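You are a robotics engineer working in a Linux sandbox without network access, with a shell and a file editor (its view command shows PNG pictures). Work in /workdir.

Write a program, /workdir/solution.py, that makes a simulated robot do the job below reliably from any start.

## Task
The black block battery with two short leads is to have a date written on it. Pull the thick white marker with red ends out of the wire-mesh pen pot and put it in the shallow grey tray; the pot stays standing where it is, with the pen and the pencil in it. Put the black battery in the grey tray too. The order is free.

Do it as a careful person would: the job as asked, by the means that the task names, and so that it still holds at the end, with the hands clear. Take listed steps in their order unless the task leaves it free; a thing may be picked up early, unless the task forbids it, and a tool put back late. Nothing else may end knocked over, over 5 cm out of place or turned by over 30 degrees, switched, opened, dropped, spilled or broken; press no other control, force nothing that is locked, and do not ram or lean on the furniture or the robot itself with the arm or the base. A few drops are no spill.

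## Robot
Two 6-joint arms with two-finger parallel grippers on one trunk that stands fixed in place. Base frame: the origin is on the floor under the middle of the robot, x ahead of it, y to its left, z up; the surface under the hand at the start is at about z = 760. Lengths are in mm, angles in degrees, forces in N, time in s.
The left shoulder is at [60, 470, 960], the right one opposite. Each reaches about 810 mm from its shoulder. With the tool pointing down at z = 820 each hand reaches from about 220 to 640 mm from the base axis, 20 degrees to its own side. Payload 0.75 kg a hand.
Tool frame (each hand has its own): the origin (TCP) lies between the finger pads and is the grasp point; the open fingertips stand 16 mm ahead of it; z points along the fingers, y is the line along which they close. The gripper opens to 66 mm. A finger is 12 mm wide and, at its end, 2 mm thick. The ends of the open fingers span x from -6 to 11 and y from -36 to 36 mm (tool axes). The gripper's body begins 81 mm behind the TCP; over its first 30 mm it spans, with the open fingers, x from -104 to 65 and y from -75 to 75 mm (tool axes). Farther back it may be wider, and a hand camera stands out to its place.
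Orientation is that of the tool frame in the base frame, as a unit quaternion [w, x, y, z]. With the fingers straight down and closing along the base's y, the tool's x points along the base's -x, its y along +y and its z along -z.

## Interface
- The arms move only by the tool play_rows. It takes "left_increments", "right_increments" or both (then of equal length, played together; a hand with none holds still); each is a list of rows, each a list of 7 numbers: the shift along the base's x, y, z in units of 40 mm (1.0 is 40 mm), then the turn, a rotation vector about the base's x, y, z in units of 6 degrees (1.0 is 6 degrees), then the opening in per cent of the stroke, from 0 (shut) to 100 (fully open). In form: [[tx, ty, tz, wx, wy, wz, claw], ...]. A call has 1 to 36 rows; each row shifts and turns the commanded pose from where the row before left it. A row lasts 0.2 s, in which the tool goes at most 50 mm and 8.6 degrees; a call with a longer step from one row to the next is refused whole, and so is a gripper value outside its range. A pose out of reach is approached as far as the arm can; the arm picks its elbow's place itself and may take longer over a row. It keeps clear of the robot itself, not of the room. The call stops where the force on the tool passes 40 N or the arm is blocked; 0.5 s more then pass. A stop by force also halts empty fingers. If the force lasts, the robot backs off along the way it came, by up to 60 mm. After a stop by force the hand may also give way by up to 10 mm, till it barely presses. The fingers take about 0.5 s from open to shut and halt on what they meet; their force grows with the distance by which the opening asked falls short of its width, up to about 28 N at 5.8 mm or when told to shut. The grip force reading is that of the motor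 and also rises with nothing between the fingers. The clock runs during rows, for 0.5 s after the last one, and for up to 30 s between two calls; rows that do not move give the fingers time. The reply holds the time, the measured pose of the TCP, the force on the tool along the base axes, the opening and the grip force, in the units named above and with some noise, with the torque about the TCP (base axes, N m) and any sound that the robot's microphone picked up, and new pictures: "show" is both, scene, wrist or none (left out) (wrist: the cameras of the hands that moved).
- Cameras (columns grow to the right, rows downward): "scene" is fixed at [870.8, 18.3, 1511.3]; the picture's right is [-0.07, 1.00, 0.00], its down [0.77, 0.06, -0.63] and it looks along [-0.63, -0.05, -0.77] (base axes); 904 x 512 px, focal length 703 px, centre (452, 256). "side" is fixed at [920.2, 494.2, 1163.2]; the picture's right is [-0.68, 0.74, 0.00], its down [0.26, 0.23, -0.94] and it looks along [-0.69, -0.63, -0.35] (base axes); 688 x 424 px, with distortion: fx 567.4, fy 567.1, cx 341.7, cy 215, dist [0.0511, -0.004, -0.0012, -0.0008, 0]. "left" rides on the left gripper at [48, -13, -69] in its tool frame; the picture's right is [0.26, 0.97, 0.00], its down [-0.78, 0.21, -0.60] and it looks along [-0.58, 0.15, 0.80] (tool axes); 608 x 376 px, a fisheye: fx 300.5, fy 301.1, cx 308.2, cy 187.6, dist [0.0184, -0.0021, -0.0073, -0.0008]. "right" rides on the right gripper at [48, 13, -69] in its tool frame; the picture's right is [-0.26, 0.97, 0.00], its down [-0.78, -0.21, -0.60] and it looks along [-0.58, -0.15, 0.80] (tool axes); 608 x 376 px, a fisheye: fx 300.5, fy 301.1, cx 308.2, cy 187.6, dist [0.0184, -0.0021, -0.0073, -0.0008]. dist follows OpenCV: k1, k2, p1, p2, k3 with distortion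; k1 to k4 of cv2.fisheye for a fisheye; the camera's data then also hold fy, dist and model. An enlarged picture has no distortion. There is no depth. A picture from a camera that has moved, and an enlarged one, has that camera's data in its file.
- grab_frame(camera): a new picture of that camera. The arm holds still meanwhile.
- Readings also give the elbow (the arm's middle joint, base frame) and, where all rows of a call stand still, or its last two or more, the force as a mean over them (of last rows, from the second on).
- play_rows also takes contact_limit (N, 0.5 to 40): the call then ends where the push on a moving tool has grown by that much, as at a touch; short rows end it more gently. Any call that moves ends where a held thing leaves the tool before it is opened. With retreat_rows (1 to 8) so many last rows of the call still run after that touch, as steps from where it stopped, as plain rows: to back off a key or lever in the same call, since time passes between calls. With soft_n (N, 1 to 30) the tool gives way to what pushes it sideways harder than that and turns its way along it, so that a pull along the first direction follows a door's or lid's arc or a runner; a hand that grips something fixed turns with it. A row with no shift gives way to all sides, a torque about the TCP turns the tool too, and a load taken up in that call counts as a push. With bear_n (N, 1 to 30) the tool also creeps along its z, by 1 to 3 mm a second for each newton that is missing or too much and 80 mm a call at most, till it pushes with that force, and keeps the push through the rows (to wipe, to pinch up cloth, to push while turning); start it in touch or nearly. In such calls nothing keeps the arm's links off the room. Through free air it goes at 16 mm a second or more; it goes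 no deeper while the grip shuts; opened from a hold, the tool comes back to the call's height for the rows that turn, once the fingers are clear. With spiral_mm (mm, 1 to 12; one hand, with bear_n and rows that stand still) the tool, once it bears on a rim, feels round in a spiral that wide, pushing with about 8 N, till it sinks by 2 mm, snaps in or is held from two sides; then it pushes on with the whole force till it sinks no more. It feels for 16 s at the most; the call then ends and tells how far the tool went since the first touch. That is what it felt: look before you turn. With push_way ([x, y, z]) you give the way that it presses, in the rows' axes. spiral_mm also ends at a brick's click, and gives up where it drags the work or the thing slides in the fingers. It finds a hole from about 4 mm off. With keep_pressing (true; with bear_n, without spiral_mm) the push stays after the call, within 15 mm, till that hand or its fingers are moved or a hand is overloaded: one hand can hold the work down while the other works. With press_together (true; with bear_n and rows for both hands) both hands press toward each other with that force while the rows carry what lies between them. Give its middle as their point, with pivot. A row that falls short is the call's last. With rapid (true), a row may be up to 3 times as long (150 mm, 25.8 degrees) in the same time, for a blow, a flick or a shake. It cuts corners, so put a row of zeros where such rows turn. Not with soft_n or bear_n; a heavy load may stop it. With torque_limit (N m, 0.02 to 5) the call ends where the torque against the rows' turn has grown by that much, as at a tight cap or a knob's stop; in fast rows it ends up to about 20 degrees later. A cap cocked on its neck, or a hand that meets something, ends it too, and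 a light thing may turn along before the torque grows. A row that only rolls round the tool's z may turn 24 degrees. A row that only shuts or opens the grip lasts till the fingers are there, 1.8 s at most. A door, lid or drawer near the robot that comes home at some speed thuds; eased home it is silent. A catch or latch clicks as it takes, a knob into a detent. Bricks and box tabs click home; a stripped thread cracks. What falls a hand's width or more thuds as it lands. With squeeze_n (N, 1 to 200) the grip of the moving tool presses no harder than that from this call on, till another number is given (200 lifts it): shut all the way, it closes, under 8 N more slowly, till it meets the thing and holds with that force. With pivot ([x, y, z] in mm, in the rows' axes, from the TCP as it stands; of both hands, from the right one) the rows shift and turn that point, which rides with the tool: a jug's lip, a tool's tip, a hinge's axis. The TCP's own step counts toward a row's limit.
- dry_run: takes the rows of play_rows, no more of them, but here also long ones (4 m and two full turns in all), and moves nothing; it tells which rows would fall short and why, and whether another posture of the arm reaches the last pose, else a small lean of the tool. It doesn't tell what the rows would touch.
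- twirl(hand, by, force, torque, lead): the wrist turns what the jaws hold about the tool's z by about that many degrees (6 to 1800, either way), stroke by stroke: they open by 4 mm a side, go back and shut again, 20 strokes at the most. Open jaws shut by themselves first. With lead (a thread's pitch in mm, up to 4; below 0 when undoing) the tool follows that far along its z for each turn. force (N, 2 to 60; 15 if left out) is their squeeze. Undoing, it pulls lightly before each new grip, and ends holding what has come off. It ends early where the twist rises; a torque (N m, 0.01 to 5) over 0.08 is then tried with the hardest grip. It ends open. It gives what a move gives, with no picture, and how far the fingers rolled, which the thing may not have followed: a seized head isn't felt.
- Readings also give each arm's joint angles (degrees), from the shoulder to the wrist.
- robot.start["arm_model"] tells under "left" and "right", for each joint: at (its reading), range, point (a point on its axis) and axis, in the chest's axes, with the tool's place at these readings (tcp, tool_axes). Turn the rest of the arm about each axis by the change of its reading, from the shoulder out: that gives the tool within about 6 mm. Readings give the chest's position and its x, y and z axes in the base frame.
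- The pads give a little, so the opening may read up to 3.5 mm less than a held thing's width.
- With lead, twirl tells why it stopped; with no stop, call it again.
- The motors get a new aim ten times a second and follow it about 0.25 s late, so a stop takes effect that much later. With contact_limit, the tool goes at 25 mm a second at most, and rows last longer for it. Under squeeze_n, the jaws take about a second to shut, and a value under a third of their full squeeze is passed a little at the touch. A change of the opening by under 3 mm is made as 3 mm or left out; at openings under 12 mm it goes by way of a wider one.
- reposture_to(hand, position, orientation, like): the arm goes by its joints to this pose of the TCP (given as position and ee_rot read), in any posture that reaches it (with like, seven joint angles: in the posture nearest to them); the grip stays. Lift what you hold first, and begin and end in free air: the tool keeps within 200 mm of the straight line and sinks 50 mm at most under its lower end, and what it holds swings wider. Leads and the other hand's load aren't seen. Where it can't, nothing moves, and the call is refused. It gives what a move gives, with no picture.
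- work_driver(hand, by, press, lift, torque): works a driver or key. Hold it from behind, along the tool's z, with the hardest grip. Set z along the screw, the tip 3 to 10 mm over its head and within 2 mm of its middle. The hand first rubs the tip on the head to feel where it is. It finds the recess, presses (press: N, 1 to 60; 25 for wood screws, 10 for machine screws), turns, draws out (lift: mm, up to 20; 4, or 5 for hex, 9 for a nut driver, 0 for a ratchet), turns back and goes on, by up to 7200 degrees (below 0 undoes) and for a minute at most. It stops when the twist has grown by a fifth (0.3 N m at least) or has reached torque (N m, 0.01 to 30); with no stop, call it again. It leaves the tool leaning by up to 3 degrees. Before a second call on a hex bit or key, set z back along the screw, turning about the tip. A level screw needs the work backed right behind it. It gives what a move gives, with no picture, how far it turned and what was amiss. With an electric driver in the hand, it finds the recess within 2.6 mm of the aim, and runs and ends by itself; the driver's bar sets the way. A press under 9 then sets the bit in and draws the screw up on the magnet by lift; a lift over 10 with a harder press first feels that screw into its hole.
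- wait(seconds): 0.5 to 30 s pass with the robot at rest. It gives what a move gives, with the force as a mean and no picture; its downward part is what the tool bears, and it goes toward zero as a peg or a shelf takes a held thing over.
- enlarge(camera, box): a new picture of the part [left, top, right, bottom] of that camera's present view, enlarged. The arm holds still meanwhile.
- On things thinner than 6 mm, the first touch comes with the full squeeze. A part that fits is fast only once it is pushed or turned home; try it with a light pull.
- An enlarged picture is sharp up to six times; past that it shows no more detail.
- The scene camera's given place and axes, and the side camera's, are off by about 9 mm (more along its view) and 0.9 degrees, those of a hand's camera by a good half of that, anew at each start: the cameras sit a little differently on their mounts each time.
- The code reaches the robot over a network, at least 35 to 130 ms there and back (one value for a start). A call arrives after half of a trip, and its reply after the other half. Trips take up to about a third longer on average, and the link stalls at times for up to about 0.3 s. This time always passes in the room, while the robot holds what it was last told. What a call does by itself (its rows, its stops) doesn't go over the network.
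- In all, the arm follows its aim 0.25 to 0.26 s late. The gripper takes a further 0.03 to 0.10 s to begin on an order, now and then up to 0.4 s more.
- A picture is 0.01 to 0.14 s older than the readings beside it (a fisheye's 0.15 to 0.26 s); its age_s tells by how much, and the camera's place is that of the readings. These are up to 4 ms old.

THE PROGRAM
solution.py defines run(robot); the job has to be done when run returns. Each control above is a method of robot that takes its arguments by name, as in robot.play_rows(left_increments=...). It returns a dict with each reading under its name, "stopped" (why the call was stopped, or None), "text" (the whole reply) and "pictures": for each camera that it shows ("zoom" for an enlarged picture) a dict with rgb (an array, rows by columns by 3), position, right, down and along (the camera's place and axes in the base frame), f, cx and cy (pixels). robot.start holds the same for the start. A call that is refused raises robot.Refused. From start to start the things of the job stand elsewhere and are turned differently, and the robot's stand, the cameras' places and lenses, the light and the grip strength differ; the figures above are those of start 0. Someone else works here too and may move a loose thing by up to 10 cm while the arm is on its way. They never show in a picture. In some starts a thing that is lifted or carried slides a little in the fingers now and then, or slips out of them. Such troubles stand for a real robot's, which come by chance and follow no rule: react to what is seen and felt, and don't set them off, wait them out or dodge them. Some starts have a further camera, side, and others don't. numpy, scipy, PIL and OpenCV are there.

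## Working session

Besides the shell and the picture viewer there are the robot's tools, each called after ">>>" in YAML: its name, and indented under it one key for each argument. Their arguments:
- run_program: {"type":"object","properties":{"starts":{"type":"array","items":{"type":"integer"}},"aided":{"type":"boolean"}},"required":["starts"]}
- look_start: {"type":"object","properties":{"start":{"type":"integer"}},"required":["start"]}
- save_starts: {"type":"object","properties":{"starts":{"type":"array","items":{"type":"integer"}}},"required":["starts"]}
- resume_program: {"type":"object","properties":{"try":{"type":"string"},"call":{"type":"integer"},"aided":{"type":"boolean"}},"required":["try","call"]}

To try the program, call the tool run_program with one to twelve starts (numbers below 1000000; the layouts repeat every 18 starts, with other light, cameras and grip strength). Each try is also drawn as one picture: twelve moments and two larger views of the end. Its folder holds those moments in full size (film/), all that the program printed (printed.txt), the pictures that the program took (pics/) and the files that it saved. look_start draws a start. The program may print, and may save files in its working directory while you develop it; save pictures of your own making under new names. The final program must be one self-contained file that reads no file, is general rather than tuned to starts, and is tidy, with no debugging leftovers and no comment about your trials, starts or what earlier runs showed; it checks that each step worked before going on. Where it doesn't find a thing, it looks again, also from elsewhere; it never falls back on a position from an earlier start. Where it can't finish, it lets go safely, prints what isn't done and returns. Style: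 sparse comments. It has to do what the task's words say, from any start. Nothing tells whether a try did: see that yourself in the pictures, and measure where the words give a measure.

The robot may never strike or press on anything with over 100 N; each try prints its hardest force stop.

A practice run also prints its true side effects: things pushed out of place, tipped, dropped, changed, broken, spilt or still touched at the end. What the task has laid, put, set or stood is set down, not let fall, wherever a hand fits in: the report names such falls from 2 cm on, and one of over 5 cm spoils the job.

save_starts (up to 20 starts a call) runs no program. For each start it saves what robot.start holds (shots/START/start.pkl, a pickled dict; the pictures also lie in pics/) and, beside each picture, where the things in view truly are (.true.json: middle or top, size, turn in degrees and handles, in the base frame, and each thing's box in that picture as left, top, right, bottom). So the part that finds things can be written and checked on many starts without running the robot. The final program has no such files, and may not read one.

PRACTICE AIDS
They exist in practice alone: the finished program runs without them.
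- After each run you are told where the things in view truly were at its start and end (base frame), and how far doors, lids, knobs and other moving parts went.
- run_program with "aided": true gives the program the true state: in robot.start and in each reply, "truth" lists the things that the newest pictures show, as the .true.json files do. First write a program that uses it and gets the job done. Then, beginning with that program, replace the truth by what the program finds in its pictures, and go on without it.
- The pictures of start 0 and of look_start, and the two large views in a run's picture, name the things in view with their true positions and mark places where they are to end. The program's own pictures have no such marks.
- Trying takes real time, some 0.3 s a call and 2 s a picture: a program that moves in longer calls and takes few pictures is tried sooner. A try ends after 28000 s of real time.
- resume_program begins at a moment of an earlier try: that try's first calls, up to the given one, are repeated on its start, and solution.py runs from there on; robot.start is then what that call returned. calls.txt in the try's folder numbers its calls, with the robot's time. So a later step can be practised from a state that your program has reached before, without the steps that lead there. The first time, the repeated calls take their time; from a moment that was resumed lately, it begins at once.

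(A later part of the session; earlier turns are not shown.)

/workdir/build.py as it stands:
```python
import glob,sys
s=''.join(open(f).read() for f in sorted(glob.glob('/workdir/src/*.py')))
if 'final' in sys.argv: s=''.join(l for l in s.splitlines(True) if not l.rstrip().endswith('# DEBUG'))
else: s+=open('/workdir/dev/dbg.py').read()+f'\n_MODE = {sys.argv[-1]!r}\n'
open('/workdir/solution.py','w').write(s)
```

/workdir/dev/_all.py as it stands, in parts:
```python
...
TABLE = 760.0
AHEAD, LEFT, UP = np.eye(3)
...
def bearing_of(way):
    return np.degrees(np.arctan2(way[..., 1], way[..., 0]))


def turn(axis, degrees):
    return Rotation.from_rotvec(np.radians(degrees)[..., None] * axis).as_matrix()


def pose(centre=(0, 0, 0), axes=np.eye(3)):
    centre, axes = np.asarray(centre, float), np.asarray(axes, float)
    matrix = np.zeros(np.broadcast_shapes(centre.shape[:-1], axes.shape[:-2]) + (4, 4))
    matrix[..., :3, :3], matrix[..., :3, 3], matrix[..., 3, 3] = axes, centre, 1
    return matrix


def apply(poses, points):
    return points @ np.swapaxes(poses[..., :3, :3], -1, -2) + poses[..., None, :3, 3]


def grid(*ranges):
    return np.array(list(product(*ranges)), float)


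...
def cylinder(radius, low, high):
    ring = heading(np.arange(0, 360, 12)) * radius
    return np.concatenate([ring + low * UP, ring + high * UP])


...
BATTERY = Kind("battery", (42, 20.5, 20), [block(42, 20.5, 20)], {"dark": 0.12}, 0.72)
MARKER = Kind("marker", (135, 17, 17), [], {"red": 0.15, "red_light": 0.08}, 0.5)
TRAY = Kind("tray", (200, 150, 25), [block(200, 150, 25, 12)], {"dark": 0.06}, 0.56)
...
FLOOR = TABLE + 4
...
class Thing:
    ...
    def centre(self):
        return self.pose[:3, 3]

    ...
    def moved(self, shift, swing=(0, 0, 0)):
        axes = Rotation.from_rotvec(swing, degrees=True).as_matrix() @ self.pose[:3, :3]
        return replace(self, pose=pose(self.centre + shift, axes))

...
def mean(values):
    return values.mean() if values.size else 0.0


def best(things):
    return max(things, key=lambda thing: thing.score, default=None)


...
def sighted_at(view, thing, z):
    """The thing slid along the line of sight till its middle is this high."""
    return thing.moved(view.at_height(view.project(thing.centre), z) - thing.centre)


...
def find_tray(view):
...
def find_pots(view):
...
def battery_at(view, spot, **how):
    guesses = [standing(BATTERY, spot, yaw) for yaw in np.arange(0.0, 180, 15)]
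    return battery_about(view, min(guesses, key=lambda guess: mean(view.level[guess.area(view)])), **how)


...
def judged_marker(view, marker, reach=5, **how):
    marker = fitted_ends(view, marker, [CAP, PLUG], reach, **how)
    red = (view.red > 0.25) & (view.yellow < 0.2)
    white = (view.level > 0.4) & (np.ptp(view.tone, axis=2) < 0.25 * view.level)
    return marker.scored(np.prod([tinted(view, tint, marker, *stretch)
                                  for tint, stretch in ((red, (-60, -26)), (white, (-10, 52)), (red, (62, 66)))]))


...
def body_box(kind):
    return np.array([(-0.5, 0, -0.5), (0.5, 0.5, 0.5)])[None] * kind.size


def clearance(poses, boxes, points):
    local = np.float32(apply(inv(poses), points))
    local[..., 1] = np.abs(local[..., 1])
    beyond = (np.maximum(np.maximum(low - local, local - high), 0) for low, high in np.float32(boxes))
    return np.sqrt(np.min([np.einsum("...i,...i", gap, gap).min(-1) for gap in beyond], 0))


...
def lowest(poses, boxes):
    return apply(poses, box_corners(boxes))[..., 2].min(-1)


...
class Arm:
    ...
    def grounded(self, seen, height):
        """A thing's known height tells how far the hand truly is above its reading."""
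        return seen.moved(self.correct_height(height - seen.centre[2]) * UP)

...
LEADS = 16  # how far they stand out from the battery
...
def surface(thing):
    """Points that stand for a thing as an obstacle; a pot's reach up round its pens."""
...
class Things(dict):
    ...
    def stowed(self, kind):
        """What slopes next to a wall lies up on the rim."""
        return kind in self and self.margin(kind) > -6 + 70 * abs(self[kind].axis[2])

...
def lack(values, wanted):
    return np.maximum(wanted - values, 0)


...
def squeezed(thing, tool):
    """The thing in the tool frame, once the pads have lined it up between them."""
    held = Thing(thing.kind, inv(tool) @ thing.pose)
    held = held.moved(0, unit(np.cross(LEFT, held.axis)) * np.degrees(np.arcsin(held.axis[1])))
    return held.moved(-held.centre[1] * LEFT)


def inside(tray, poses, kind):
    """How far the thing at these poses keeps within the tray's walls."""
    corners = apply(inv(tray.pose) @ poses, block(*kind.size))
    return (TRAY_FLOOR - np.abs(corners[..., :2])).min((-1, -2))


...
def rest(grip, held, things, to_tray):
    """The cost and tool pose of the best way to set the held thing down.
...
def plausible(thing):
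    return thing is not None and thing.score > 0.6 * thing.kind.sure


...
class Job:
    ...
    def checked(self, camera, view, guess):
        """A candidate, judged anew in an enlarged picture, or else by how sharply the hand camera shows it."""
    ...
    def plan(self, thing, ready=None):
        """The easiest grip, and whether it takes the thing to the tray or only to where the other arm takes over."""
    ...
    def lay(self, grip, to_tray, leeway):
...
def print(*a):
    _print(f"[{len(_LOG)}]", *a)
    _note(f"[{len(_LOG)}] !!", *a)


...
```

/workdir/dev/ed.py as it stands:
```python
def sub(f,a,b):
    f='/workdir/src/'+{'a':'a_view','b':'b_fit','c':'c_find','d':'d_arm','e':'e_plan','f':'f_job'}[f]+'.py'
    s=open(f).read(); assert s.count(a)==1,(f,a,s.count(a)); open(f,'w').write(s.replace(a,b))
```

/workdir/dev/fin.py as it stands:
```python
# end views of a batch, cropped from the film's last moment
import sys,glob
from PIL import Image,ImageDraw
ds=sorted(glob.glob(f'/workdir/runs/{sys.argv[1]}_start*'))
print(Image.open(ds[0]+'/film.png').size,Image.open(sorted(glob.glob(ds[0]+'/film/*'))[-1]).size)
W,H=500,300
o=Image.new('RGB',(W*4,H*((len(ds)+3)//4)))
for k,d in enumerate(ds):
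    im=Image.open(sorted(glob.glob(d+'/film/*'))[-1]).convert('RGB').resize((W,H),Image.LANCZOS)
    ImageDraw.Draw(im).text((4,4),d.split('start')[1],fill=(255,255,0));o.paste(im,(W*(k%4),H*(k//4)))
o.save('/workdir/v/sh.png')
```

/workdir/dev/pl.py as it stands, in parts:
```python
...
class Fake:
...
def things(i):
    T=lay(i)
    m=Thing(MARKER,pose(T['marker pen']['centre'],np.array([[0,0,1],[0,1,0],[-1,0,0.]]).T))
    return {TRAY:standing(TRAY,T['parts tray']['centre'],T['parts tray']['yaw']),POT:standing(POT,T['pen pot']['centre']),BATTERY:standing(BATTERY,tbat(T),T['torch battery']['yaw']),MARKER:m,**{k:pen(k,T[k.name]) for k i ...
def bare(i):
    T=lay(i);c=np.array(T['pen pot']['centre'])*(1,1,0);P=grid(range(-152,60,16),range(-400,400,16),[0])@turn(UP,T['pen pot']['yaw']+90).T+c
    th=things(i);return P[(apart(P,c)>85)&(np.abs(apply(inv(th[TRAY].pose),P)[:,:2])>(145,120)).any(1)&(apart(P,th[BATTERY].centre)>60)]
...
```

```bash
cd /workdir && cat > dev/e_.py <<'EOF'
from ed import sub
sub('f','''    def checked(self, camera, view, guess):
''','''    def checked(self, camera, view, guess, tray):
''')
sub('f','''        elif guess.kind is BATTERY:
            guess = battery_at(near, guess.centre)
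        else:
            guess = judged_marker(near, guess, spread=(6, 6, 4, 3, 3, 4))
            guess = sighted_at(near, guess, guess.centre[2] + FLOOR - lowest(guess.pose, body_box(MARKER)))
''','''        else:
            if guess.kind is BATTERY:
                guess = battery_at(near, guess.centre)
            else:
                guess = judged_marker(near, guess, spread=(6, 6, 4, 3, 3, 4))
            ground = FLOOR if plausible(tray) and inside(tray, guess.pose, guess.kind) > -25 else TABLE
            guess = sighted_at(near, guess, height_on(ground, guess))
''')
sub('f','''        pot, seen = best(find_pots(view)), []
''','''        pot, tray, seen = best(find_pots(view)), find_tray(view), []
''')
sub('f','[pot, find_tray(view)]','[pot, tray]')
sub('f','self.checked(camera, view, guess))','self.checked(camera, view, guess, tray))')
sub('f','''        ground = FLOOR if seen.upright else TABLE
        seen = arm.grounded(seen, seen.centre[2] + ground - lowest(seen.pose, body_box(seen.kind)))
''','''        seen = arm.grounded(seen, height_on(FLOOR if seen.upright else TABLE, seen))
''')
sub('f','''def at_pot(thing, pot):
''','''def height_on(ground, thing):
    return thing.centre[2] + ground - lowest(thing.pose, body_box(thing.kind))


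def at_pot(thing, pot):
''')
EOF
cd dev && python e_.py && cd .. && python build.py && cat > dev/e40.py <<'EOF'
# offline: room between marker, battery (with leads) and walls over the layouts, with landing errors
from pl import *
from multiprocessing import Pool
S.debug=lambda *a:0
def one(i):
    J=Job(Fake(i));J.things.update(things(i));J.things.bare=bare(i);J.things.clutter=np.array(lay(i)['pen pot']['centre'])*(1,1,0)+turn(UP,lay(i)['pen pot']['yaw']+90)@[150,320,0]+np.concatenate([cylinder(25,z,z+15) for z in (775,805,837)]);n=0
    while not J.things.stowed(BATTERY):
        th=J.things[BATTERY];g,pl=J.plan(th);held=squeezed(th,g.pose);c,goal=rest(g,held,J.things,pl);J.things[BATTERY]=Thing(BATTERY,goal@held.pose);n+=1
    B=J.things[BATTERY];T=J.things[TRAY];rel=inv(T.pose)@B.pose;out=[]
    for e in grid((-10,10),(-10,10),[0]):
        b=J.things[BATTERY]=B.moved(T.pose[:3,:3]@e);th=J.things[MARKER];g,pl=J.plan(th);held=squeezed(th,g.pose);c,goal=rest(g,held,J.things,pl);M=goal@held.pose
        leads=apply(b.pose,grid((-37,-21,0,21,37),(-10,10),[0]))
        out.append((inside(T,M,MARKER),clearance(M,body_box(MARKER),surface(b)),clearance(M,body_box(MARKER),leads),pl))
    o=np.array(out);return i,n,*rel[:2,3].round(),round(bearing_of(rel[:3,0])%180),*o.min(0).round(),*o.mean(0)[:3].round()
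if __name__=='__main__':
    with Pool(2) as P: R=np.array(P.map(one,range(18)),int)
    if len(sys.argv)>1: print('lay n  x y yaw | least: margin gap leadgap direct | mean');print(R)
    print(R[:,[1,5,6,7,9,10,11]].mean(0).round(1),R[:,5:9].min(0))
EOF
export OMP_NUM_THREADS=1; time python dev/e40.py v
```

```text
lay n  x y yaw | least: margin gap leadgap direct | mean
[[  0   2 -28  12  78  10   8   0   1  20  14   2]
 [  1   2 -28 -12  78  10   8   0   1  21  14   1]
 [  2   1  42 -24   6  29  20  19   1  29  30  30]
 [  3   2 -42 -12 179  29   9   5   1  29  19  16]
 [  4   1  28 -12  92  11   8   0   1  22  15   2]
 [  5   1  42 -12 112  11   8   0   1  21  15   3]
 [  6   2 -28 -12 102   9   9   0   1  19  13   2]
 [  7   2 -28 -12  96  12   9   0   1  19  14   1]
 [  8   1 -42  12  86  12  10   0   1  22  17   3]
 [  9   1 -42  24   1  28  19  17   1  28  30  28]
 [ 10   2 -28  12  71  14  10   0   1  20  14   2]
 [ 11   2  28 -12  70  13   8   0   1  17  14   4]
 [ 12   2  28 -12 103  14  12   0   1  20  15   2]
 [ 13   1 -28  12  92  21   9   0   1  24  14   2]
 [ 14   1  42 -12  88  14  10   0   1  22  17   4]
 [ 15   1  42 -12  93   9  15   0   1  19  20   5]
 [ 16   2  28  12  63  13  10   0   1  19  14   1]
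 [ 17   1  42 -12 177  14  10   7   1  23  21  18]]
[ 1.5 15.2 10.7  2.7 21.9 17.2  7. ] [9 8 0 1]
real	4m29.558s
user	8m35.267s
sys	0m1.711s
```

```bash
cd /workdir && cat > dev/e_.py <<'EOF'
from ed import sub
sub('e','''        if kind is BATTERY:
            cost += lack(np.abs((inv(tray.pose) @ poses @ held.pose)[:, :2, 3]), (45, 32)) @ (0.2, 0.6)
''','''        if kind is BATTERY:  # off to one side, leads and all, so that a lane stays free for the marker
            ends = apply(inv(tray.pose) @ poses @ held.pose, (kind.size[0] / 2 + LEADS) * np.array([-AHEAD, AHEAD]))
            cost += lack(np.maximum(ends.min(1), -ends.max(1))[:, :2], (10, 24)) @ (0.1, 0.6)
''')
EOF
cd dev && python e_.py && cd .. && python build.py && export OMP_NUM_THREADS=1; time python dev/e40.py v
```

```text
lay n  x y yaw | least: margin gap leadgap direct | mean
[[  0   2 -28  12   2  28   7   6   1  28  18  17]
 [  1   2 -28  12   3  14  10   9   1  24  21  20]
 [  2   1  42 -24   6  29  20  19   1  29  30  30]
 [  3   2  28 -12 179  16   9   7   1  25  19  18]
 [  4   2 -28 -12   0  15   9   7   1  25  20  18]
 [  5   1 -28 -24  10  28  15  10   1  28  20  16]
 [  6   2  28  12 176  26   9   4   1  27  19  17]
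 [  7   2  28 -12 179  21   9   7   1  23  19  17]
 [  8   2 -28 -12 178  27   8   4   1  28  18  16]
 [  9   1  28  24   1  28  16  16   1  29  25  24]
 [ 10   2 -28 -12 176  29   8   6   1  29  18  17]
 [ 11   2  28 -12   2  15  13  11   1  18  19  17]
 [ 12   2 -28 -12 178  29   8   5   1  29  18  16]
 [ 13   1 -14 -12 114   8   7   0   1  18  11   2]
 [ 14   2  28  12 178  15  10   8   1  24  21  20]
 [ 15   2 -28 -12   3  21   9   5   1  26  19  17]
 [ 16   2 -28  12   3  21   8   9   1  27  20  21]
 [ 17   1  28  24   4  29  16  13   1  29  27  24]]
[ 1.7 22.2 10.6  8.1 25.9 20.1 18.2] [8 7 0 1]
real	4m12.963s
user	8m13.797s
sys	0m1.845s
```

```bash
cd /workdir && python build.py final && awk 'length>125' solution.py | wc -l; python -c "import solution" && cp solution.py final_041.py && cp -r src src_041; grep -c "DEBUG\|debug\|trace" solution.py
```

```text
0
0
```

>>> run_program:
  starts: [969536,755587,961910,592156,647833,708438,946583,107078,189131]

```text
start 969536: the program ran to its end; ended at 146 s after 74 calls; force stops 0; side effects: none; picture: runs/041_start969536/film.png
truly, at the start (base frame, mm): marker pen middle [472.0, -34.0, 831.0], turned 17.0 degrees; parts tray top [389.0, 122.0, 764.0], turned -102.0 degrees; torch battery middle [385.0, -205.0, 770.0], turned 159.0 degrees; pen middle [469.0, -78.0, 835.0], turned 92.0 degrees; pencil middle [498.0, -66.0, 849.0], turned 151.0 degrees; pen pot middle [470.0, -50.0, 809.0], turned -90.0 degrees; parts tray middle [389.0, 122.0, 772.0], turned -102.0 degrees; stylus middle [570.0, -351.0, 764.0], turned 75.0 degrees; treble knob middle [599.0, 102.0, 771.0], turned to 50.0 degrees (shut -135.0, open 135.0); torch reflector middle [661.0, -207.0, 777.0], turned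 -58.0 degrees; bass knob middle [604.0, 83.0, 771.0], turned to -0.0 degrees (shut -135.0, open 135.0); torch tail cap middle [620.0, 270.0, 844.0], turned -90.0 degrees; volume knob middle [608.0, 64.0, 771.0], turned to 70.0 degrees (shut 0.0, open 270.0); pocket torch switch middle [605.0, 270.0, 802.0], slid to -0.0 (shut 0.0, open 6.0); red clip jaw middle [680.0, -129.0, 767.0], turned to -0.0 degrees (shut 0.0, open 14.0); amplifier middle [657.0, 95.0, 770.0], turned 102.0 degrees
truly, at the end (base frame, mm): marker pen middle [419.0, 116.0, 774.0], turned -97.0 degrees; parts tray top [393.0, 123.0, 764.0], turned -102.0 degrees; torch battery middle [366.0, 85.0, 774.0], turned -103.0 degrees; stylus middle [570.0, -351.0, 764.0], turned 75.0 degrees; block battery middle [555.0, -529.0, 768.0], turned 82.0 degrees; pen middle [469.0, -78.0, 835.0], turned 92.0 degrees; pencil middle [498.0, -66.0, 849.0], turned 151.0 degrees; circuit board middle [655.0, -445.0, 767.0], turned -84.0 degrees; red probe middle [612.0, -566.0, 765.0], turned 90.0 degrees
truly, parts that move: treble knob turns from -135 (shut) to 135 (open) degrees: 50 at the start, 50 to 50 on the way, 50 at the end; bass knob turns from -135 (shut) to 135 (open) degrees: -0 at the start, -0 to -0 on the way, -0 at the end; volume knob turns from 0 (shut) to 270 (open) degrees: 70 at the start, 70 to 70 on the way, 70 at the end; pocket torch switch slides from 0 (shut) to 6 (open) mm: -0 at the start, -0 to -0 on the way, -0 at the end; red clip jaw turns from 0 (shut) to 14 (open) degrees: -0 at the start, -0 to -0 on the way, -0 at the end; small black clip jaw turns from 0 (shut) to 14 (open) degrees: -0 at the start, -0 to -0 on the way, -0 at the end
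Both lie in the tray.

start 755587: the program ran to its end; ended at 226 s after 116 calls; force stops 0; side effects: none; picture: runs/041_start755587/film.png
truly, at the start (base frame, mm): marker pen middle [522.0, 16.0, 831.0], turned 17.0 degrees; parts tray top [451.0, 217.0, 764.0], turned -99.0 degrees; torch battery middle [449.0, -176.0, 770.0], turned 107.0 degrees; parts tray middle [451.0, 217.0, 772.0], turned -99.0 degrees; pen middle [519.0, -28.0, 835.0], turned 92.0 degrees; pencil middle [548.0, -16.0, 849.0], turned 151.0 degrees; pen pot middle [520.0, 0.0, 809.0], turned -90.0 degrees; torch tail cap middle [670.0, 320.0, 844.0], turned -90.0 degrees; treble knob middle [649.0, 152.0, 771.0], turned to 50.0 degrees (shut -135.0, open 135.0); bass knob middle [654.0, 133.0, 771.0], turned to -0.0 degrees (shut -135.0, open 135.0); volume knob middle [658.0, 114.0, 771.0], turned to 70.0 degrees (shut 0.0, open 270.0); pocket torch middle [670.0, 320.0, 798.0], turned -90.0 degrees; amplifier middle [707.0, 145.0, 770.0], turned 102.0 degrees; stylus middle [620.0, -301.0, 764.0], turned 75.0 degrees; phone middle [701.0, 36.0, 764.0], turned -78.0 degrees
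truly, at the end (base frame, mm): marker pen middle [471.0, 223.0, 774.0], turned 77.0 degrees; parts tray top [444.0, 220.0, 764.0], turned -101.0 degrees; torch battery middle [444.0, 243.0, 774.0], turned -101.0 degrees; sponge middle [470.0, 700.0, 776.0]; stylus middle [620.0, -301.0, 764.0], turned 75.0 degrees; pen middle [519.0, -28.0, 835.0], turned 92.0 degrees
truly, parts that move: treble knob turns from -135 (shut) to 135 (open) degrees: 50 at the start, 50 to 50 on the way, 50 at the end; bass knob turns from -135 (shut) to 135 (open) degrees: -0 at the start, -0 to -0 on the way, -0 at the end; volume knob turns from 0 (shut) to 270 (open) degrees: 70 at the start, 70 to 70 on the way, 70 at the end; red clip jaw turns from 0 (shut) to 14 (open) degrees: -0 at the start, -0 to -0 on the way, -0 at the end; pocket torch switch slides from 0 (shut) to 6 (open) mm: -0 at the start, -0 to -0 on the way, -0 at the end
Trying again: the battery is not before the fingers
Both lie in the tray.

start 961910: the program ran to its end; ended at 227 s after 113 calls; force stops 0; side effects: none; picture: runs/041_start961910/film.png
truly, at the start (base frame, mm): marker pen middle [472.0, -84.0, 831.0], turned 17.0 degrees; parts tray top [393.0, 167.0, 764.0], turned 136.0 degrees; torch battery middle [383.0, -154.0, 770.0], turned -136.0 degrees; parts tray middle [393.0, 167.0, 772.0], turned 136.0 degrees; pen middle [469.0, -128.0, 835.0], turned 92.0 degrees; pencil middle [498.0, -116.0, 849.0], turned 151.0 degrees; pen pot middle [470.0, -100.0, 809.0], turned -90.0 degrees; torch tail cap middle [620.0, 220.0, 844.0], turned -90.0 degrees; pocket torch switch middle [605.0, 220.0, 802.0], slid to -0.0 (shut 0.0, open 6.0); treble knob middle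 [599.0, 52.0, 771.0], turned to 50.0 degrees (shut -135.0, open 135.0); bass knob middle [604.0, 33.0, 771.0], turned to -0.0 degrees (shut -135.0, open 135.0); pocket torch middle [620.0, 220.0, 798.0], turned -90.0 degrees; volume knob middle [608.0, 14.0, 771.0], turned to 70.0 degrees (shut 0.0, open 270.0); amplifier middle [657.0, 45.0, 770.0], turned 102.0 degrees; phone middle [651.0, -64.0, 764.0], turned -78.0 degrees
truly, at the end (base frame, mm): marker pen middle [406.0, 183.0, 774.0], turned 124.0 degrees; parts tray top [392.0, 168.0, 764.0], turned 136.0 degrees; torch battery middle [366.0, 171.0, 774.0], turned -46.0 degrees; sponge middle [420.0, 600.0, 776.0]; stylus middle [570.0, -401.0, 764.0], turned 75.0 degrees; block battery middle [555.0, -579.0, 768.0], turned 82.0 degrees; rechargeable cell middle [605.0, 560.0, 771.0], turned -95.0 degrees; rechargeable cell middle [605.0, 492.0, 771.0], turned -91.0 degrees; pen middle [469.0, -128.0, 835.0], turned 92.0 degrees; glass fuse middle [556.0, -660.0, 763.0], turned -75.0 degrees; pencil middle [498.0, -116.0, 849.0], turned 151.0 degrees; cell tray middle [635.0, 525.0, 767.0], turned -90.0 degrees; circuit board middle [655.0, -495.0, 767.0], turned -84.0 degrees; red probe middle [612.0, -616.0, 765.0], turned 90.0 degrees; cell tester sliding contact middle [640.0, 395.0, 790.0], slid to 0.0 (shut 0.0, open 12.0)
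truly, parts that move: pocket torch switch slides from 0 (shut) to 6 (open) mm: -0 at the start, -0 to -0 on the way, -0 at the end; treble knob turns from -135 (shut) to 135 (open) degrees: 50 at the start, 50 to 50 on the way, 50 at the end; bass knob turns from -135 (shut) to 135 (open) degrees: -0 at the start, -0 to -0 on the way, -0 at the end; volume knob turns from 0 (shut) to 270 (open) degrees: 70 at the start, 70 to 70 on the way, 70 at the end; red clip jaw turns from 0 (shut) to 14 (open) degrees: -0 at the start, -0 to -0 on the way, -0 at the end; cell tester sliding contact slides from 0 (shut) to 12 (open) mm: 0 at the start, 0 to 0 on the way, 0 at the end
Trying again: the battery is not before the fingers
Both lie in the tray.

start 592156: the program ran to its end; ended at 291 s after 146 calls; force stops 0; side effects: none; picture: runs/041_start592156/film.png
truly, at the start (base frame, mm): marker pen middle [522.0, 16.0, 831.0], turned 17.0 degrees; parts tray top [449.0, 204.0, 764.0], turned -122.0 degrees; torch battery middle [445.0, -150.0, 770.0], turned -88.0 degrees; parts tray middle [449.0, 204.0, 772.0], turned -122.0 degrees; pen middle [519.0, -28.0, 835.0], turned 92.0 degrees; pencil middle [548.0, -16.0, 849.0], turned 151.0 degrees; pen pot middle [520.0, 0.0, 809.0], turned -90.0 degrees; torch tail cap middle [670.0, 320.0, 844.0], turned -90.0 degrees; pocket torch switch middle [655.0, 320.0, 802.0], slid to -0.0 (shut 0.0, open 6.0); pocket torch middle [670.0, 320.0, 798.0], turned -90.0 degrees; treble knob middle [649.0, 152.0, 771.0], turned to 50.0 degrees (shut -135.0, open 135.0); bass knob middle [654.0, 133.0, 771.0], turned to -0.0 degrees (shut -135.0, open 135.0); volume knob middle [658.0, 114.0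, 771.0], turned to 70.0 degrees (shut 0.0, open 270.0); amplifier middle [707.0, 145.0, 770.0], turned 102.0 degrees; amplifier power plug middle [763.0, 181.0, 770.0], turned 102.0 degrees; phone middle [701.0, 36.0, 764.0], turned -78.0 degrees
truly, at the end (base frame, mm): marker pen middle [432.0, 225.0, 774.0], turned 73.0 degrees; parts tray top [450.0, 204.0, 764.0], turned -122.0 degrees; torch battery middle [466.0, 232.0, 774.0], turned 65.0 degrees; sponge middle [470.0, 700.0, 776.0]; block battery middle [605.0, -479.0, 768.0], turned 82.0 degrees; stylus middle [620.0, -301.0, 764.0], turned 75.0 degrees
truly, parts that move: pocket torch switch slides from 0 (shut) to 6 (open) mm: -0 at the start, -0 to -0 on the way, -0 at the end; treble knob turns from -135 (shut) to 135 (open) degrees: 50 at the start, 50 to 50 on the way, 50 at the end; bass knob turns from -135 (shut) to 135 (open) degrees: -0 at the start, -0 to -0 on the way, -0 at the end; volume knob turns from 0 (shut) to 270 (open) degrees: 70 at the start, 70 to 70 on the way, 70 at the end; red clip jaw turns from 0 (shut) to 14 (open) degrees: -0 at the start, -0 to -0 on the way, -0 at the end; small black clip jaw turns from 0 (shut) to 14 (open) degrees: -0 at the start, -0 to -0 on the way, -0 at the end
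Trying again: the battery has slipped out of the fingers
Trying again: the battery has slipped out of the fingers
Both lie in the tray.

start 647833: the program ran to its end; ended at 166 s after 70 calls; force stops 0; side effects: none; picture: runs/041_start647833/film.png
truly, at the start (base frame, mm): marker pen middle [422.0, -33.0, 831.0], turned 17.0 degrees; parts tray top [326.0, 136.0, 764.0], turned 123.0 degrees; torch battery middle [472.0, -151.0, 770.0], turned -115.0 degrees; pen middle [419.0, -78.0, 835.0], turned 92.0 degrees; pencil middle [448.0, -66.0, 849.0], turned 151.0 degrees; torch tail cap middle [570.0, 270.0, 844.0], turned -90.0 degrees; pen pot middle [420.0, -50.0, 809.0], turned -90.0 degrees; parts tray middle [326.0, 136.0, 772.0], turned 123.0 degrees; pocket torch switch middle [555.0, 270.0, 802.0], slid to -0.0 (shut 0.0, open 6.0); pocket torch middle [570.0, 270.0, 798.0], turned -90.0 degrees; treble knob middle [549.0, 102.0, 771.0], turned to 50.0 degrees (shut -135.0, open 135.0); bass knob middle [554.0, 83.0, 771.0], turned to -0.0 degrees (shut -135.0, open 135.0); volume knob middle [558.0, 64.0, 771.0], turned to 70.0 degrees (shut 0.0, open 270.0); amplifier middle [607.0, 95.0, 770.0], turned 102.0 degrees; amplifier power plug middle [663.0, 131.0, 770.0], turned 102.0 degrees; cell tester middle [610.0, 405.0, 776.0], turned -90.0 degrees
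truly, at the end (base frame, mm): marker pen middle [297.0, 108.0, 774.0], turned -65.0 degrees; parts tray top [318.0, 134.0, 764.0], turned 123.0 degrees; torch battery middle [337.0, 116.0, 774.0], turned -136.0 degrees; sponge middle [370.0, 650.0, 776.0]; block battery middle [505.0, -529.0, 768.0], turned 82.0 degrees; rechargeable cell middle [555.0, 542.0, 771.0], turned -91.0 degrees; cell tester sliding contact middle [590.0, 445.0, 790.0], slid to 0.0 (shut 0.0, open 12.0); torch tail cap middle [570.0, 270.0, 844.0], turned -90.0 degrees; rechargeable cell middle [555.0, 610.0, 771.0], turned -95.0 degrees; pocket torch switch middle [555.0, 270.0, 802.0], slid to -0.0 (shut 0.0, open 6.0); cell tray middle [585.0, 575.0, 767.0], turned -90.0 degrees; cell tester middle [610.0, 405.0, 776.0], turned -90.0 degrees; red probe lead middle [557.0, -748.0, 766.0]; rechargeable cell middle [611.0, 542.0, 771.0], turned -83.0 degrees; pocket torch middle [570.0, 270.0, 798.0], turned -90.0 degrees; rechargeable cell middle [611.0, 610.0, 771.0], turned -87.0 degrees
truly, parts that move: pocket torch switch slides from 0 (shut) to 6 (open) mm: -0 at the start, -0 to -0 on the way, -0 at the end; treble knob turns from -135 (shut) to 135 (open) degrees: 50 at the start, 50 to 50 on the way, 50 at the end; bass knob turns from -135 (shut) to 135 (open) degrees: -0 at the start, -0 to -0 on the way, -0 at the end; volume knob turns from 0 (shut) to 270 (open) degrees: 70 at the start, 70 to 70 on the way, 70 at the end; cell tester sliding contact slides from 0 (shut) to 12 (open) mm: 0 at the start, 0 to 0 on the way, 0 at the end; red clip jaw turns from 0 (shut) to 14 (open) degrees: -0 at the start, -0 to -0 on the way, -0 at the end; small black clip jaw turns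 from 0 (shut) to 14 (open) degrees: -0 at the start, -0 to -0 on the way, -0 at the end; torch slide switch slides from 0 (shut) to 4 (open) mm: 0 at the start, 0 to 0 on the way, 0 at the end
Both lie in the tray.

start 708438: the program ran to its end; ended at 230 s after 119 calls; force stops 0; side effects: none; picture: runs/041_start708438/film.png
truly, at the start (base frame, mm): marker pen middle [472.0, 16.0, 831.0], turned 17.0 degrees; parts tray top [411.0, 194.0, 764.0], turned -92.0 degrees; torch battery middle [477.0, -130.0, 770.0], turned -4.0 degrees; pen middle [469.0, -28.0, 835.0], turned 92.0 degrees; parts tray middle [411.0, 194.0, 772.0], turned -92.0 degrees; pencil middle [498.0, -16.0, 849.0], turned 151.0 degrees; pen pot middle [470.0, 0.0, 809.0], turned -90.0 degrees; treble knob middle [599.0, 152.0, 771.0], turned to 50.0 degrees (shut -135.0, open 135.0); bass knob middle [604.0, 133.0, 771.0], turned to -0.0 degrees (shut -135.0, open 135.0); torch tail cap middle [620.0, 320.0, 844.0], turned -90.0 degrees; volume knob middle [608.0, 114.0, 771.0], turned to 70.0 degrees (shut 0.0, open 270.0); pocket torch switch middle [605.0, 320.0, 802.0], slid to -0.0 (shut 0.0, open 6.0); stylus middle [570.0, -301.0, 764.0], turned 75.0 degrees; pocket torch middle [620.0, 320.0, 798.0], turned -90.0 degrees; amplifier middle [657.0, 145.0, 770.0], turned 102.0 degrees; torch reflector middle [661.0, -157.0, 777.0], turned -58.0 degrees
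truly, at the end (base frame, mm): marker pen middle [425.0, 188.0, 774.0], turned -85.0 degrees; parts tray top [406.0, 194.0, 764.0], turned -91.0 degrees; torch battery middle [399.0, 152.0, 774.0], turned -98.0 degrees; sponge middle [420.0, 700.0, 776.0]; block battery middle [555.0, -479.0, 768.0], turned 82.0 degrees; stylus middle [570.0, -301.0, 764.0], turned 75.0 degrees; glass fuse middle [556.0, -560.0, 763.0], turned -75.0 degrees; rechargeable cell middle [605.0, 592.0, 771.0], turned -91.0 degrees; cell tester sliding contact middle [640.0, 495.0, 790.0], slid to 0.0 (shut 0.0, open 12.0); rechargeable cell middle [605.0, 660.0, 771.0], turned -95.0 degrees; torch tail cap middle [620.0, 320.0, 844.0], turned -90.0 degrees; red probe middle [612.0, -516.0, 765.0], turned 90.0 degrees; pocket torch switch middle [605.0, 320.0, 802.0], slid to -0.0 (shut 0.0, open 6.0); cell tray middle [635.0, 625.0, 767.0], turned -90.0 degrees; circuit board middle [655.0, -395.0, 767.0], turned -84.0 degrees
truly, parts that move: treble knob turns from -135 (shut) to 135 (open) degrees: 50 at the start, 50 to 50 on the way, 50 at the end; bass knob turns from -135 (shut) to 135 (open) degrees: -0 at the start, -0 to -0 on the way, -0 at the end; volume knob turns from 0 (shut) to 270 (open) degrees: 70 at the start, 70 to 70 on the way, 70 at the end; pocket torch switch slides from 0 (shut) to 6 (open) mm: -0 at the start, -0 to -0 on the way, -0 at the end; cell tester sliding contact slides from 0 (shut) to 12 (open) mm: 0 at the start, 0 to 0 on the way, 0 at the end; red clip jaw turns from 0 (shut) to 14 (open) degrees: -0 at the start, -0 to -0 on the way, -0 at the end; phone power button slides from 0 (shut) to 0 (open) mm: -0 at the start, -0 to -0 on the way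, -0 at the end
Trying again: the battery is not before the fingers
Both lie in the tray.

start 946583: the program ran to its end; ended at 248 s after 117 calls; force stops 0; side effects: none; picture: runs/041_start946583/film.png
truly, at the start (base frame, mm): marker pen middle [472.0, -34.0, 831.0], turned 17.0 degrees; parts tray top [432.0, 163.0, 764.0], turned -115.0 degrees; torch battery middle [387.0, -124.0, 770.0], turned -73.0 degrees; pen middle [469.0, -78.0, 835.0], turned 92.0 degrees; pencil middle [498.0, -66.0, 849.0], turned 151.0 degrees; parts tray middle [432.0, 163.0, 772.0], turned -115.0 degrees; pen pot middle [470.0, -50.0, 809.0], turned -90.0 degrees; torch tail cap middle [620.0, 270.0, 844.0], turned -90.0 degrees; treble knob middle [599.0, 102.0, 771.0], turned to 50.0 degrees (shut -135.0, open 135.0); pocket torch switch middle [605.0, 270.0, 802.0], slid to -0.0 (shut 0.0, open 6.0); bass knob middle [604.0, 83.0, 771.0], turned to -0.0 degrees (shut -135.0, open 135.0); volume knob middle [608.0, 64.0, 771.0], turned to 70.0 degrees (shut 0.0, open 270.0); pocket torch middle [620.0, 270.0, 798.0], turned -90.0 degrees; amplifier middle [657.0, 95.0, 770.0], turned 102.0 degrees
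truly, at the end (base frame, mm): marker pen middle [457.0, 149.0, 774.0], turned -110.0 degrees; parts tray top [434.0, 163.0, 764.0], turned -116.0 degrees; torch battery middle [392.0, 165.0, 774.0], turned 62.0 degrees; sponge middle [420.0, 650.0, 776.0]; stylus middle [570.0, -351.0, 764.0], turned 75.0 degrees; rechargeable cell middle [605.0, 542.0, 771.0], turned -91.0 degrees; rechargeable cell middle [605.0, 610.0, 771.0], turned -95.0 degrees; pen middle [469.0, -78.0, 835.0], turned 92.0 degrees; pencil middle [498.0, -66.0, 849.0], turned 151.0 degrees; cell tray middle [635.0, 575.0, 767.0], turned -90.0 degrees
truly, parts that move: treble knob turns from -135 (shut) to 135 (open) degrees: 50 at the start, 50 to 50 on the way, 50 at the end; pocket torch switch slides from 0 (shut) to 6 (open) mm: -0 at the start, -0 to -0 on the way, -0 at the end; bass knob turns from -135 (shut) to 135 (open) degrees: -0 at the start, -0 to -0 on the way, -0 at the end; volume knob turns from 0 (shut) to 270 (open) degrees: 70 at the start, 70 to 70 on the way, 70 at the end; cell tester sliding contact slides from 0 (shut) to 12 (open) mm: 0 at the start, 0 to 0 on the way, 0 at the end; red clip jaw turns from 0 (shut) to 14 (open) degrees: -0 at the start, -0 to -0 on the way, -0 at the end; small black clip jaw turns from 0 (shut) to 14 (open) degrees: -0 at the start, -0 to -0 on the way, -0 at the end; phone power button slides from 0 (shut) to 0 (open) mm: -0 at the start, -0 to -0 on the way, -0 at the end
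Trying again: the battery is not before the fingers
Both lie in the tray.

start 107078: the program ran to its end; ended at 200 s after 98 calls; force stops 0; side effects: none; picture: runs/041_start107078/film.png
truly, at the start (base frame, mm): marker pen middle [422.0, -83.0, 831.0], turned 17.0 degrees; parts tray top [410.0, 135.0, 764.0], turned -50.0 degrees; torch battery middle [390.0, -196.0, 770.0], turned -157.0 degrees; pencil middle [448.0, -116.0, 849.0], turned 151.0 degrees; pen middle [419.0, -128.0, 835.0], turned 92.0 degrees; pen pot middle [420.0, -100.0, 809.0], turned -90.0 degrees; torch reflector middle [611.0, -257.0, 777.0], turned -58.0 degrees; stylus middle [520.0, -401.0, 764.0], turned 75.0 degrees; black lamp wire middle [639.0, -237.0, 782.0]; red lamp wire middle [648.0, -250.0, 781.0]; red clip jaw middle [630.0, -179.0, 767.0], turned to -0.0 degrees (shut 0.0, open 14.0); red clip middle [629.0, -179.0, 764.0], turned 164.0 degrees; torch switch board middle [670.0, -212.0, 773.0], turned -146.0 degrees; lower torch shell middle [675.0, -212.0, 769.0], turned -141.0 degrees; phone middle [601.0, -64.0, 764.0], turned -78.0 degrees; parts tray middle [410.0, 135.0, 772.0], turned -50.0 degrees
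truly, at the end (base frame, mm): marker pen middle [398.0, 119.0, 774.0], turned -62.0 degrees; parts tray top [413.0, 140.0, 764.0], turned -50.0 degrees; torch battery middle [448.0, 127.0, 774.0], turned -51.0 degrees; sponge middle [370.0, 600.0, 776.0]; stylus middle [520.0, -401.0, 764.0], turned 75.0 degrees; block battery middle [505.0, -579.0, 768.0], turned 82.0 degrees; rechargeable cell middle [555.0, 560.0, 771.0], turned -95.0 degrees; rechargeable cell middle [555.0, 492.0, 771.0], turned -91.0 degrees; cell tray middle [585.0, 525.0, 767.0], turned -90.0 degrees; cell tester sliding contact middle [590.0, 395.0, 790.0], slid to 0.0 (shut 0.0, open 12.0); rechargeable cell middle [611.0, 560.0, 771.0], turned -87.0 degrees; rechargeable cell middle [611.0, 492.0, 771.0], turned -83.0 degrees; circuit board middle [605.0, -495.0, 767.0], turned -84.0 degrees; pen middle [419.0, -128.0, 835.0], turned 92.0 degrees; red probe middle [562.0, -616.0, 765.0], turned 90.0 degrees; pencil middle [448.0, -116.0, 849.0], turned 151.0 degrees
truly, parts that move: red clip jaw turns from 0 (shut) to 14 (open) degrees: -0 at the start, -0 to -0 on the way, -0 at the end; cell tester sliding contact slides from 0 (shut) to 12 (open) mm: 0 at the start, 0 to 0 on the way, 0 at the end; volume knob turns from 0 (shut) to 270 (open) degrees: 70 at the start, 70 to 70 on the way, 70 at the end; treble knob turns from -135 (shut) to 135 (open) degrees: 50 at the start, 50 to 50 on the way, 50 at the end; bass knob turns from -135 (shut) to 135 (open) degrees: -0 at the start, -0 to -0 on the way, -0 at the end; pocket torch switch slides from 0 (shut) to 6 (open) mm: -0 at the start, -0 to -0 on the way, -0 at the end
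Both lie in the tray.

start 189131: the program ran to its end; ended at 148 s after 71 calls; force stops 0; side effects: none; picture: runs/041_start189131/film.png
truly, at the start (base frame, mm): marker pen middle [422.0, -83.0, 831.0], turned 17.0 degrees; parts tray top [331.0, 86.0, 764.0], turned 175.0 degrees; torch battery middle [447.0, -185.0, 770.0], turned -150.0 degrees; pen middle [419.0, -128.0, 835.0], turned 92.0 degrees; pencil middle [448.0, -116.0, 849.0], turned 151.0 degrees; parts tray middle [331.0, 86.0, 772.0], turned 175.0 degrees; pen pot middle [420.0, -100.0, 809.0], turned -90.0 degrees; torch tail cap middle [570.0, 220.0, 844.0], turned -90.0 degrees; treble knob middle [549.0, 52.0, 771.0], turned to 50.0 degrees (shut -135.0, open 135.0); pocket torch switch middle [555.0, 220.0, 802.0], slid to -0.0 (shut 0.0, open 6.0); bass knob middle [554.0, 33.0, 771.0], turned to -0.0 degrees (shut -135.0, open 135.0); volume knob middle [558.0, 14.0, 771.0], turned to 70.0 degrees (shut 0.0, open 270.0); pocket torch middle [570.0, 220.0, 798.0], turned -90.0 degrees; amplifier middle [607.0, 45.0, 770.0], turned 103.0 degrees
truly, at the end (base frame, mm): marker pen middle [323.0, 53.0, 774.0], turned -21.0 degrees; parts tray top [328.0, 82.0, 764.0], turned 174.0 degrees; torch battery middle [354.0, 82.0, 774.0], turned -172.0 degrees; sponge middle [370.0, 600.0, 776.0]; block battery middle [505.0, -579.0, 768.0], turned 82.0 degrees; stylus middle [520.0, -400.0, 764.0], turned 75.0 degrees; rechargeable cell middle [555.0, 492.0, 771.0], turned -91.0 degrees; rechargeable cell middle [555.0, 560.0, 771.0], turned -95.0 degrees; glass fuse middle [506.0, -660.0, 763.0], turned -75.0 degrees; cell tester sliding contact middle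 [590.0, 395.0, 790.0], slid to 0.0 (shut 0.0, open 12.0); circuit board middle [605.0, -495.0, 767.0], turned -84.0 degrees; cell tray middle [585.0, 525.0, 767.0], turned -90.0 degrees; red probe middle [562.0, -616.0, 765.0], turned 90.0 degrees; pen middle [419.0, -128.0, 835.0], turned 92.0 degrees; torch tail cap middle [570.0, 220.0, 844.0], turned -90.0 degrees; cell tester middle [610.0, 355.0, 776.0], turned -90.0 degrees
truly, parts that move: treble knob turns from -135 (shut) to 135 (open) degrees: 50 at the start, 50 to 50 on the way, 50 at the end; pocket torch switch slides from 0 (shut) to 6 (open) mm: -0 at the start, -0 to -0 on the way, -0 at the end; bass knob turns from -135 (shut) to 135 (open) degrees: -0 at the start, -0 to -0 on the way, -0 at the end; volume knob turns from 0 (shut) to 270 (open) degrees: 70 at the start, 70 to 70 on the way, 70 at the end; cell tester sliding contact slides from 0 (shut) to 12 (open) mm: 0 at the start, 0 to 0 on the way, 0 at the end; red clip jaw turns from 0 (shut) to 14 (open) degrees: -0 at the start, -0 to -0 on the way, -0 at the end; torch slide switch slides from 0 (shut) to 4 (open) mm: 0 at the start, 0 to 0 on the way, 0 at the end
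Both lie in the tray.
```

```bash
cd /workdir && cmp solution.py final_041.py && echo same && wc -l solution.py && python dev/fin.py 041
```

```text
same
1431 solution.py
(1280, 1000) (640, 400)
```

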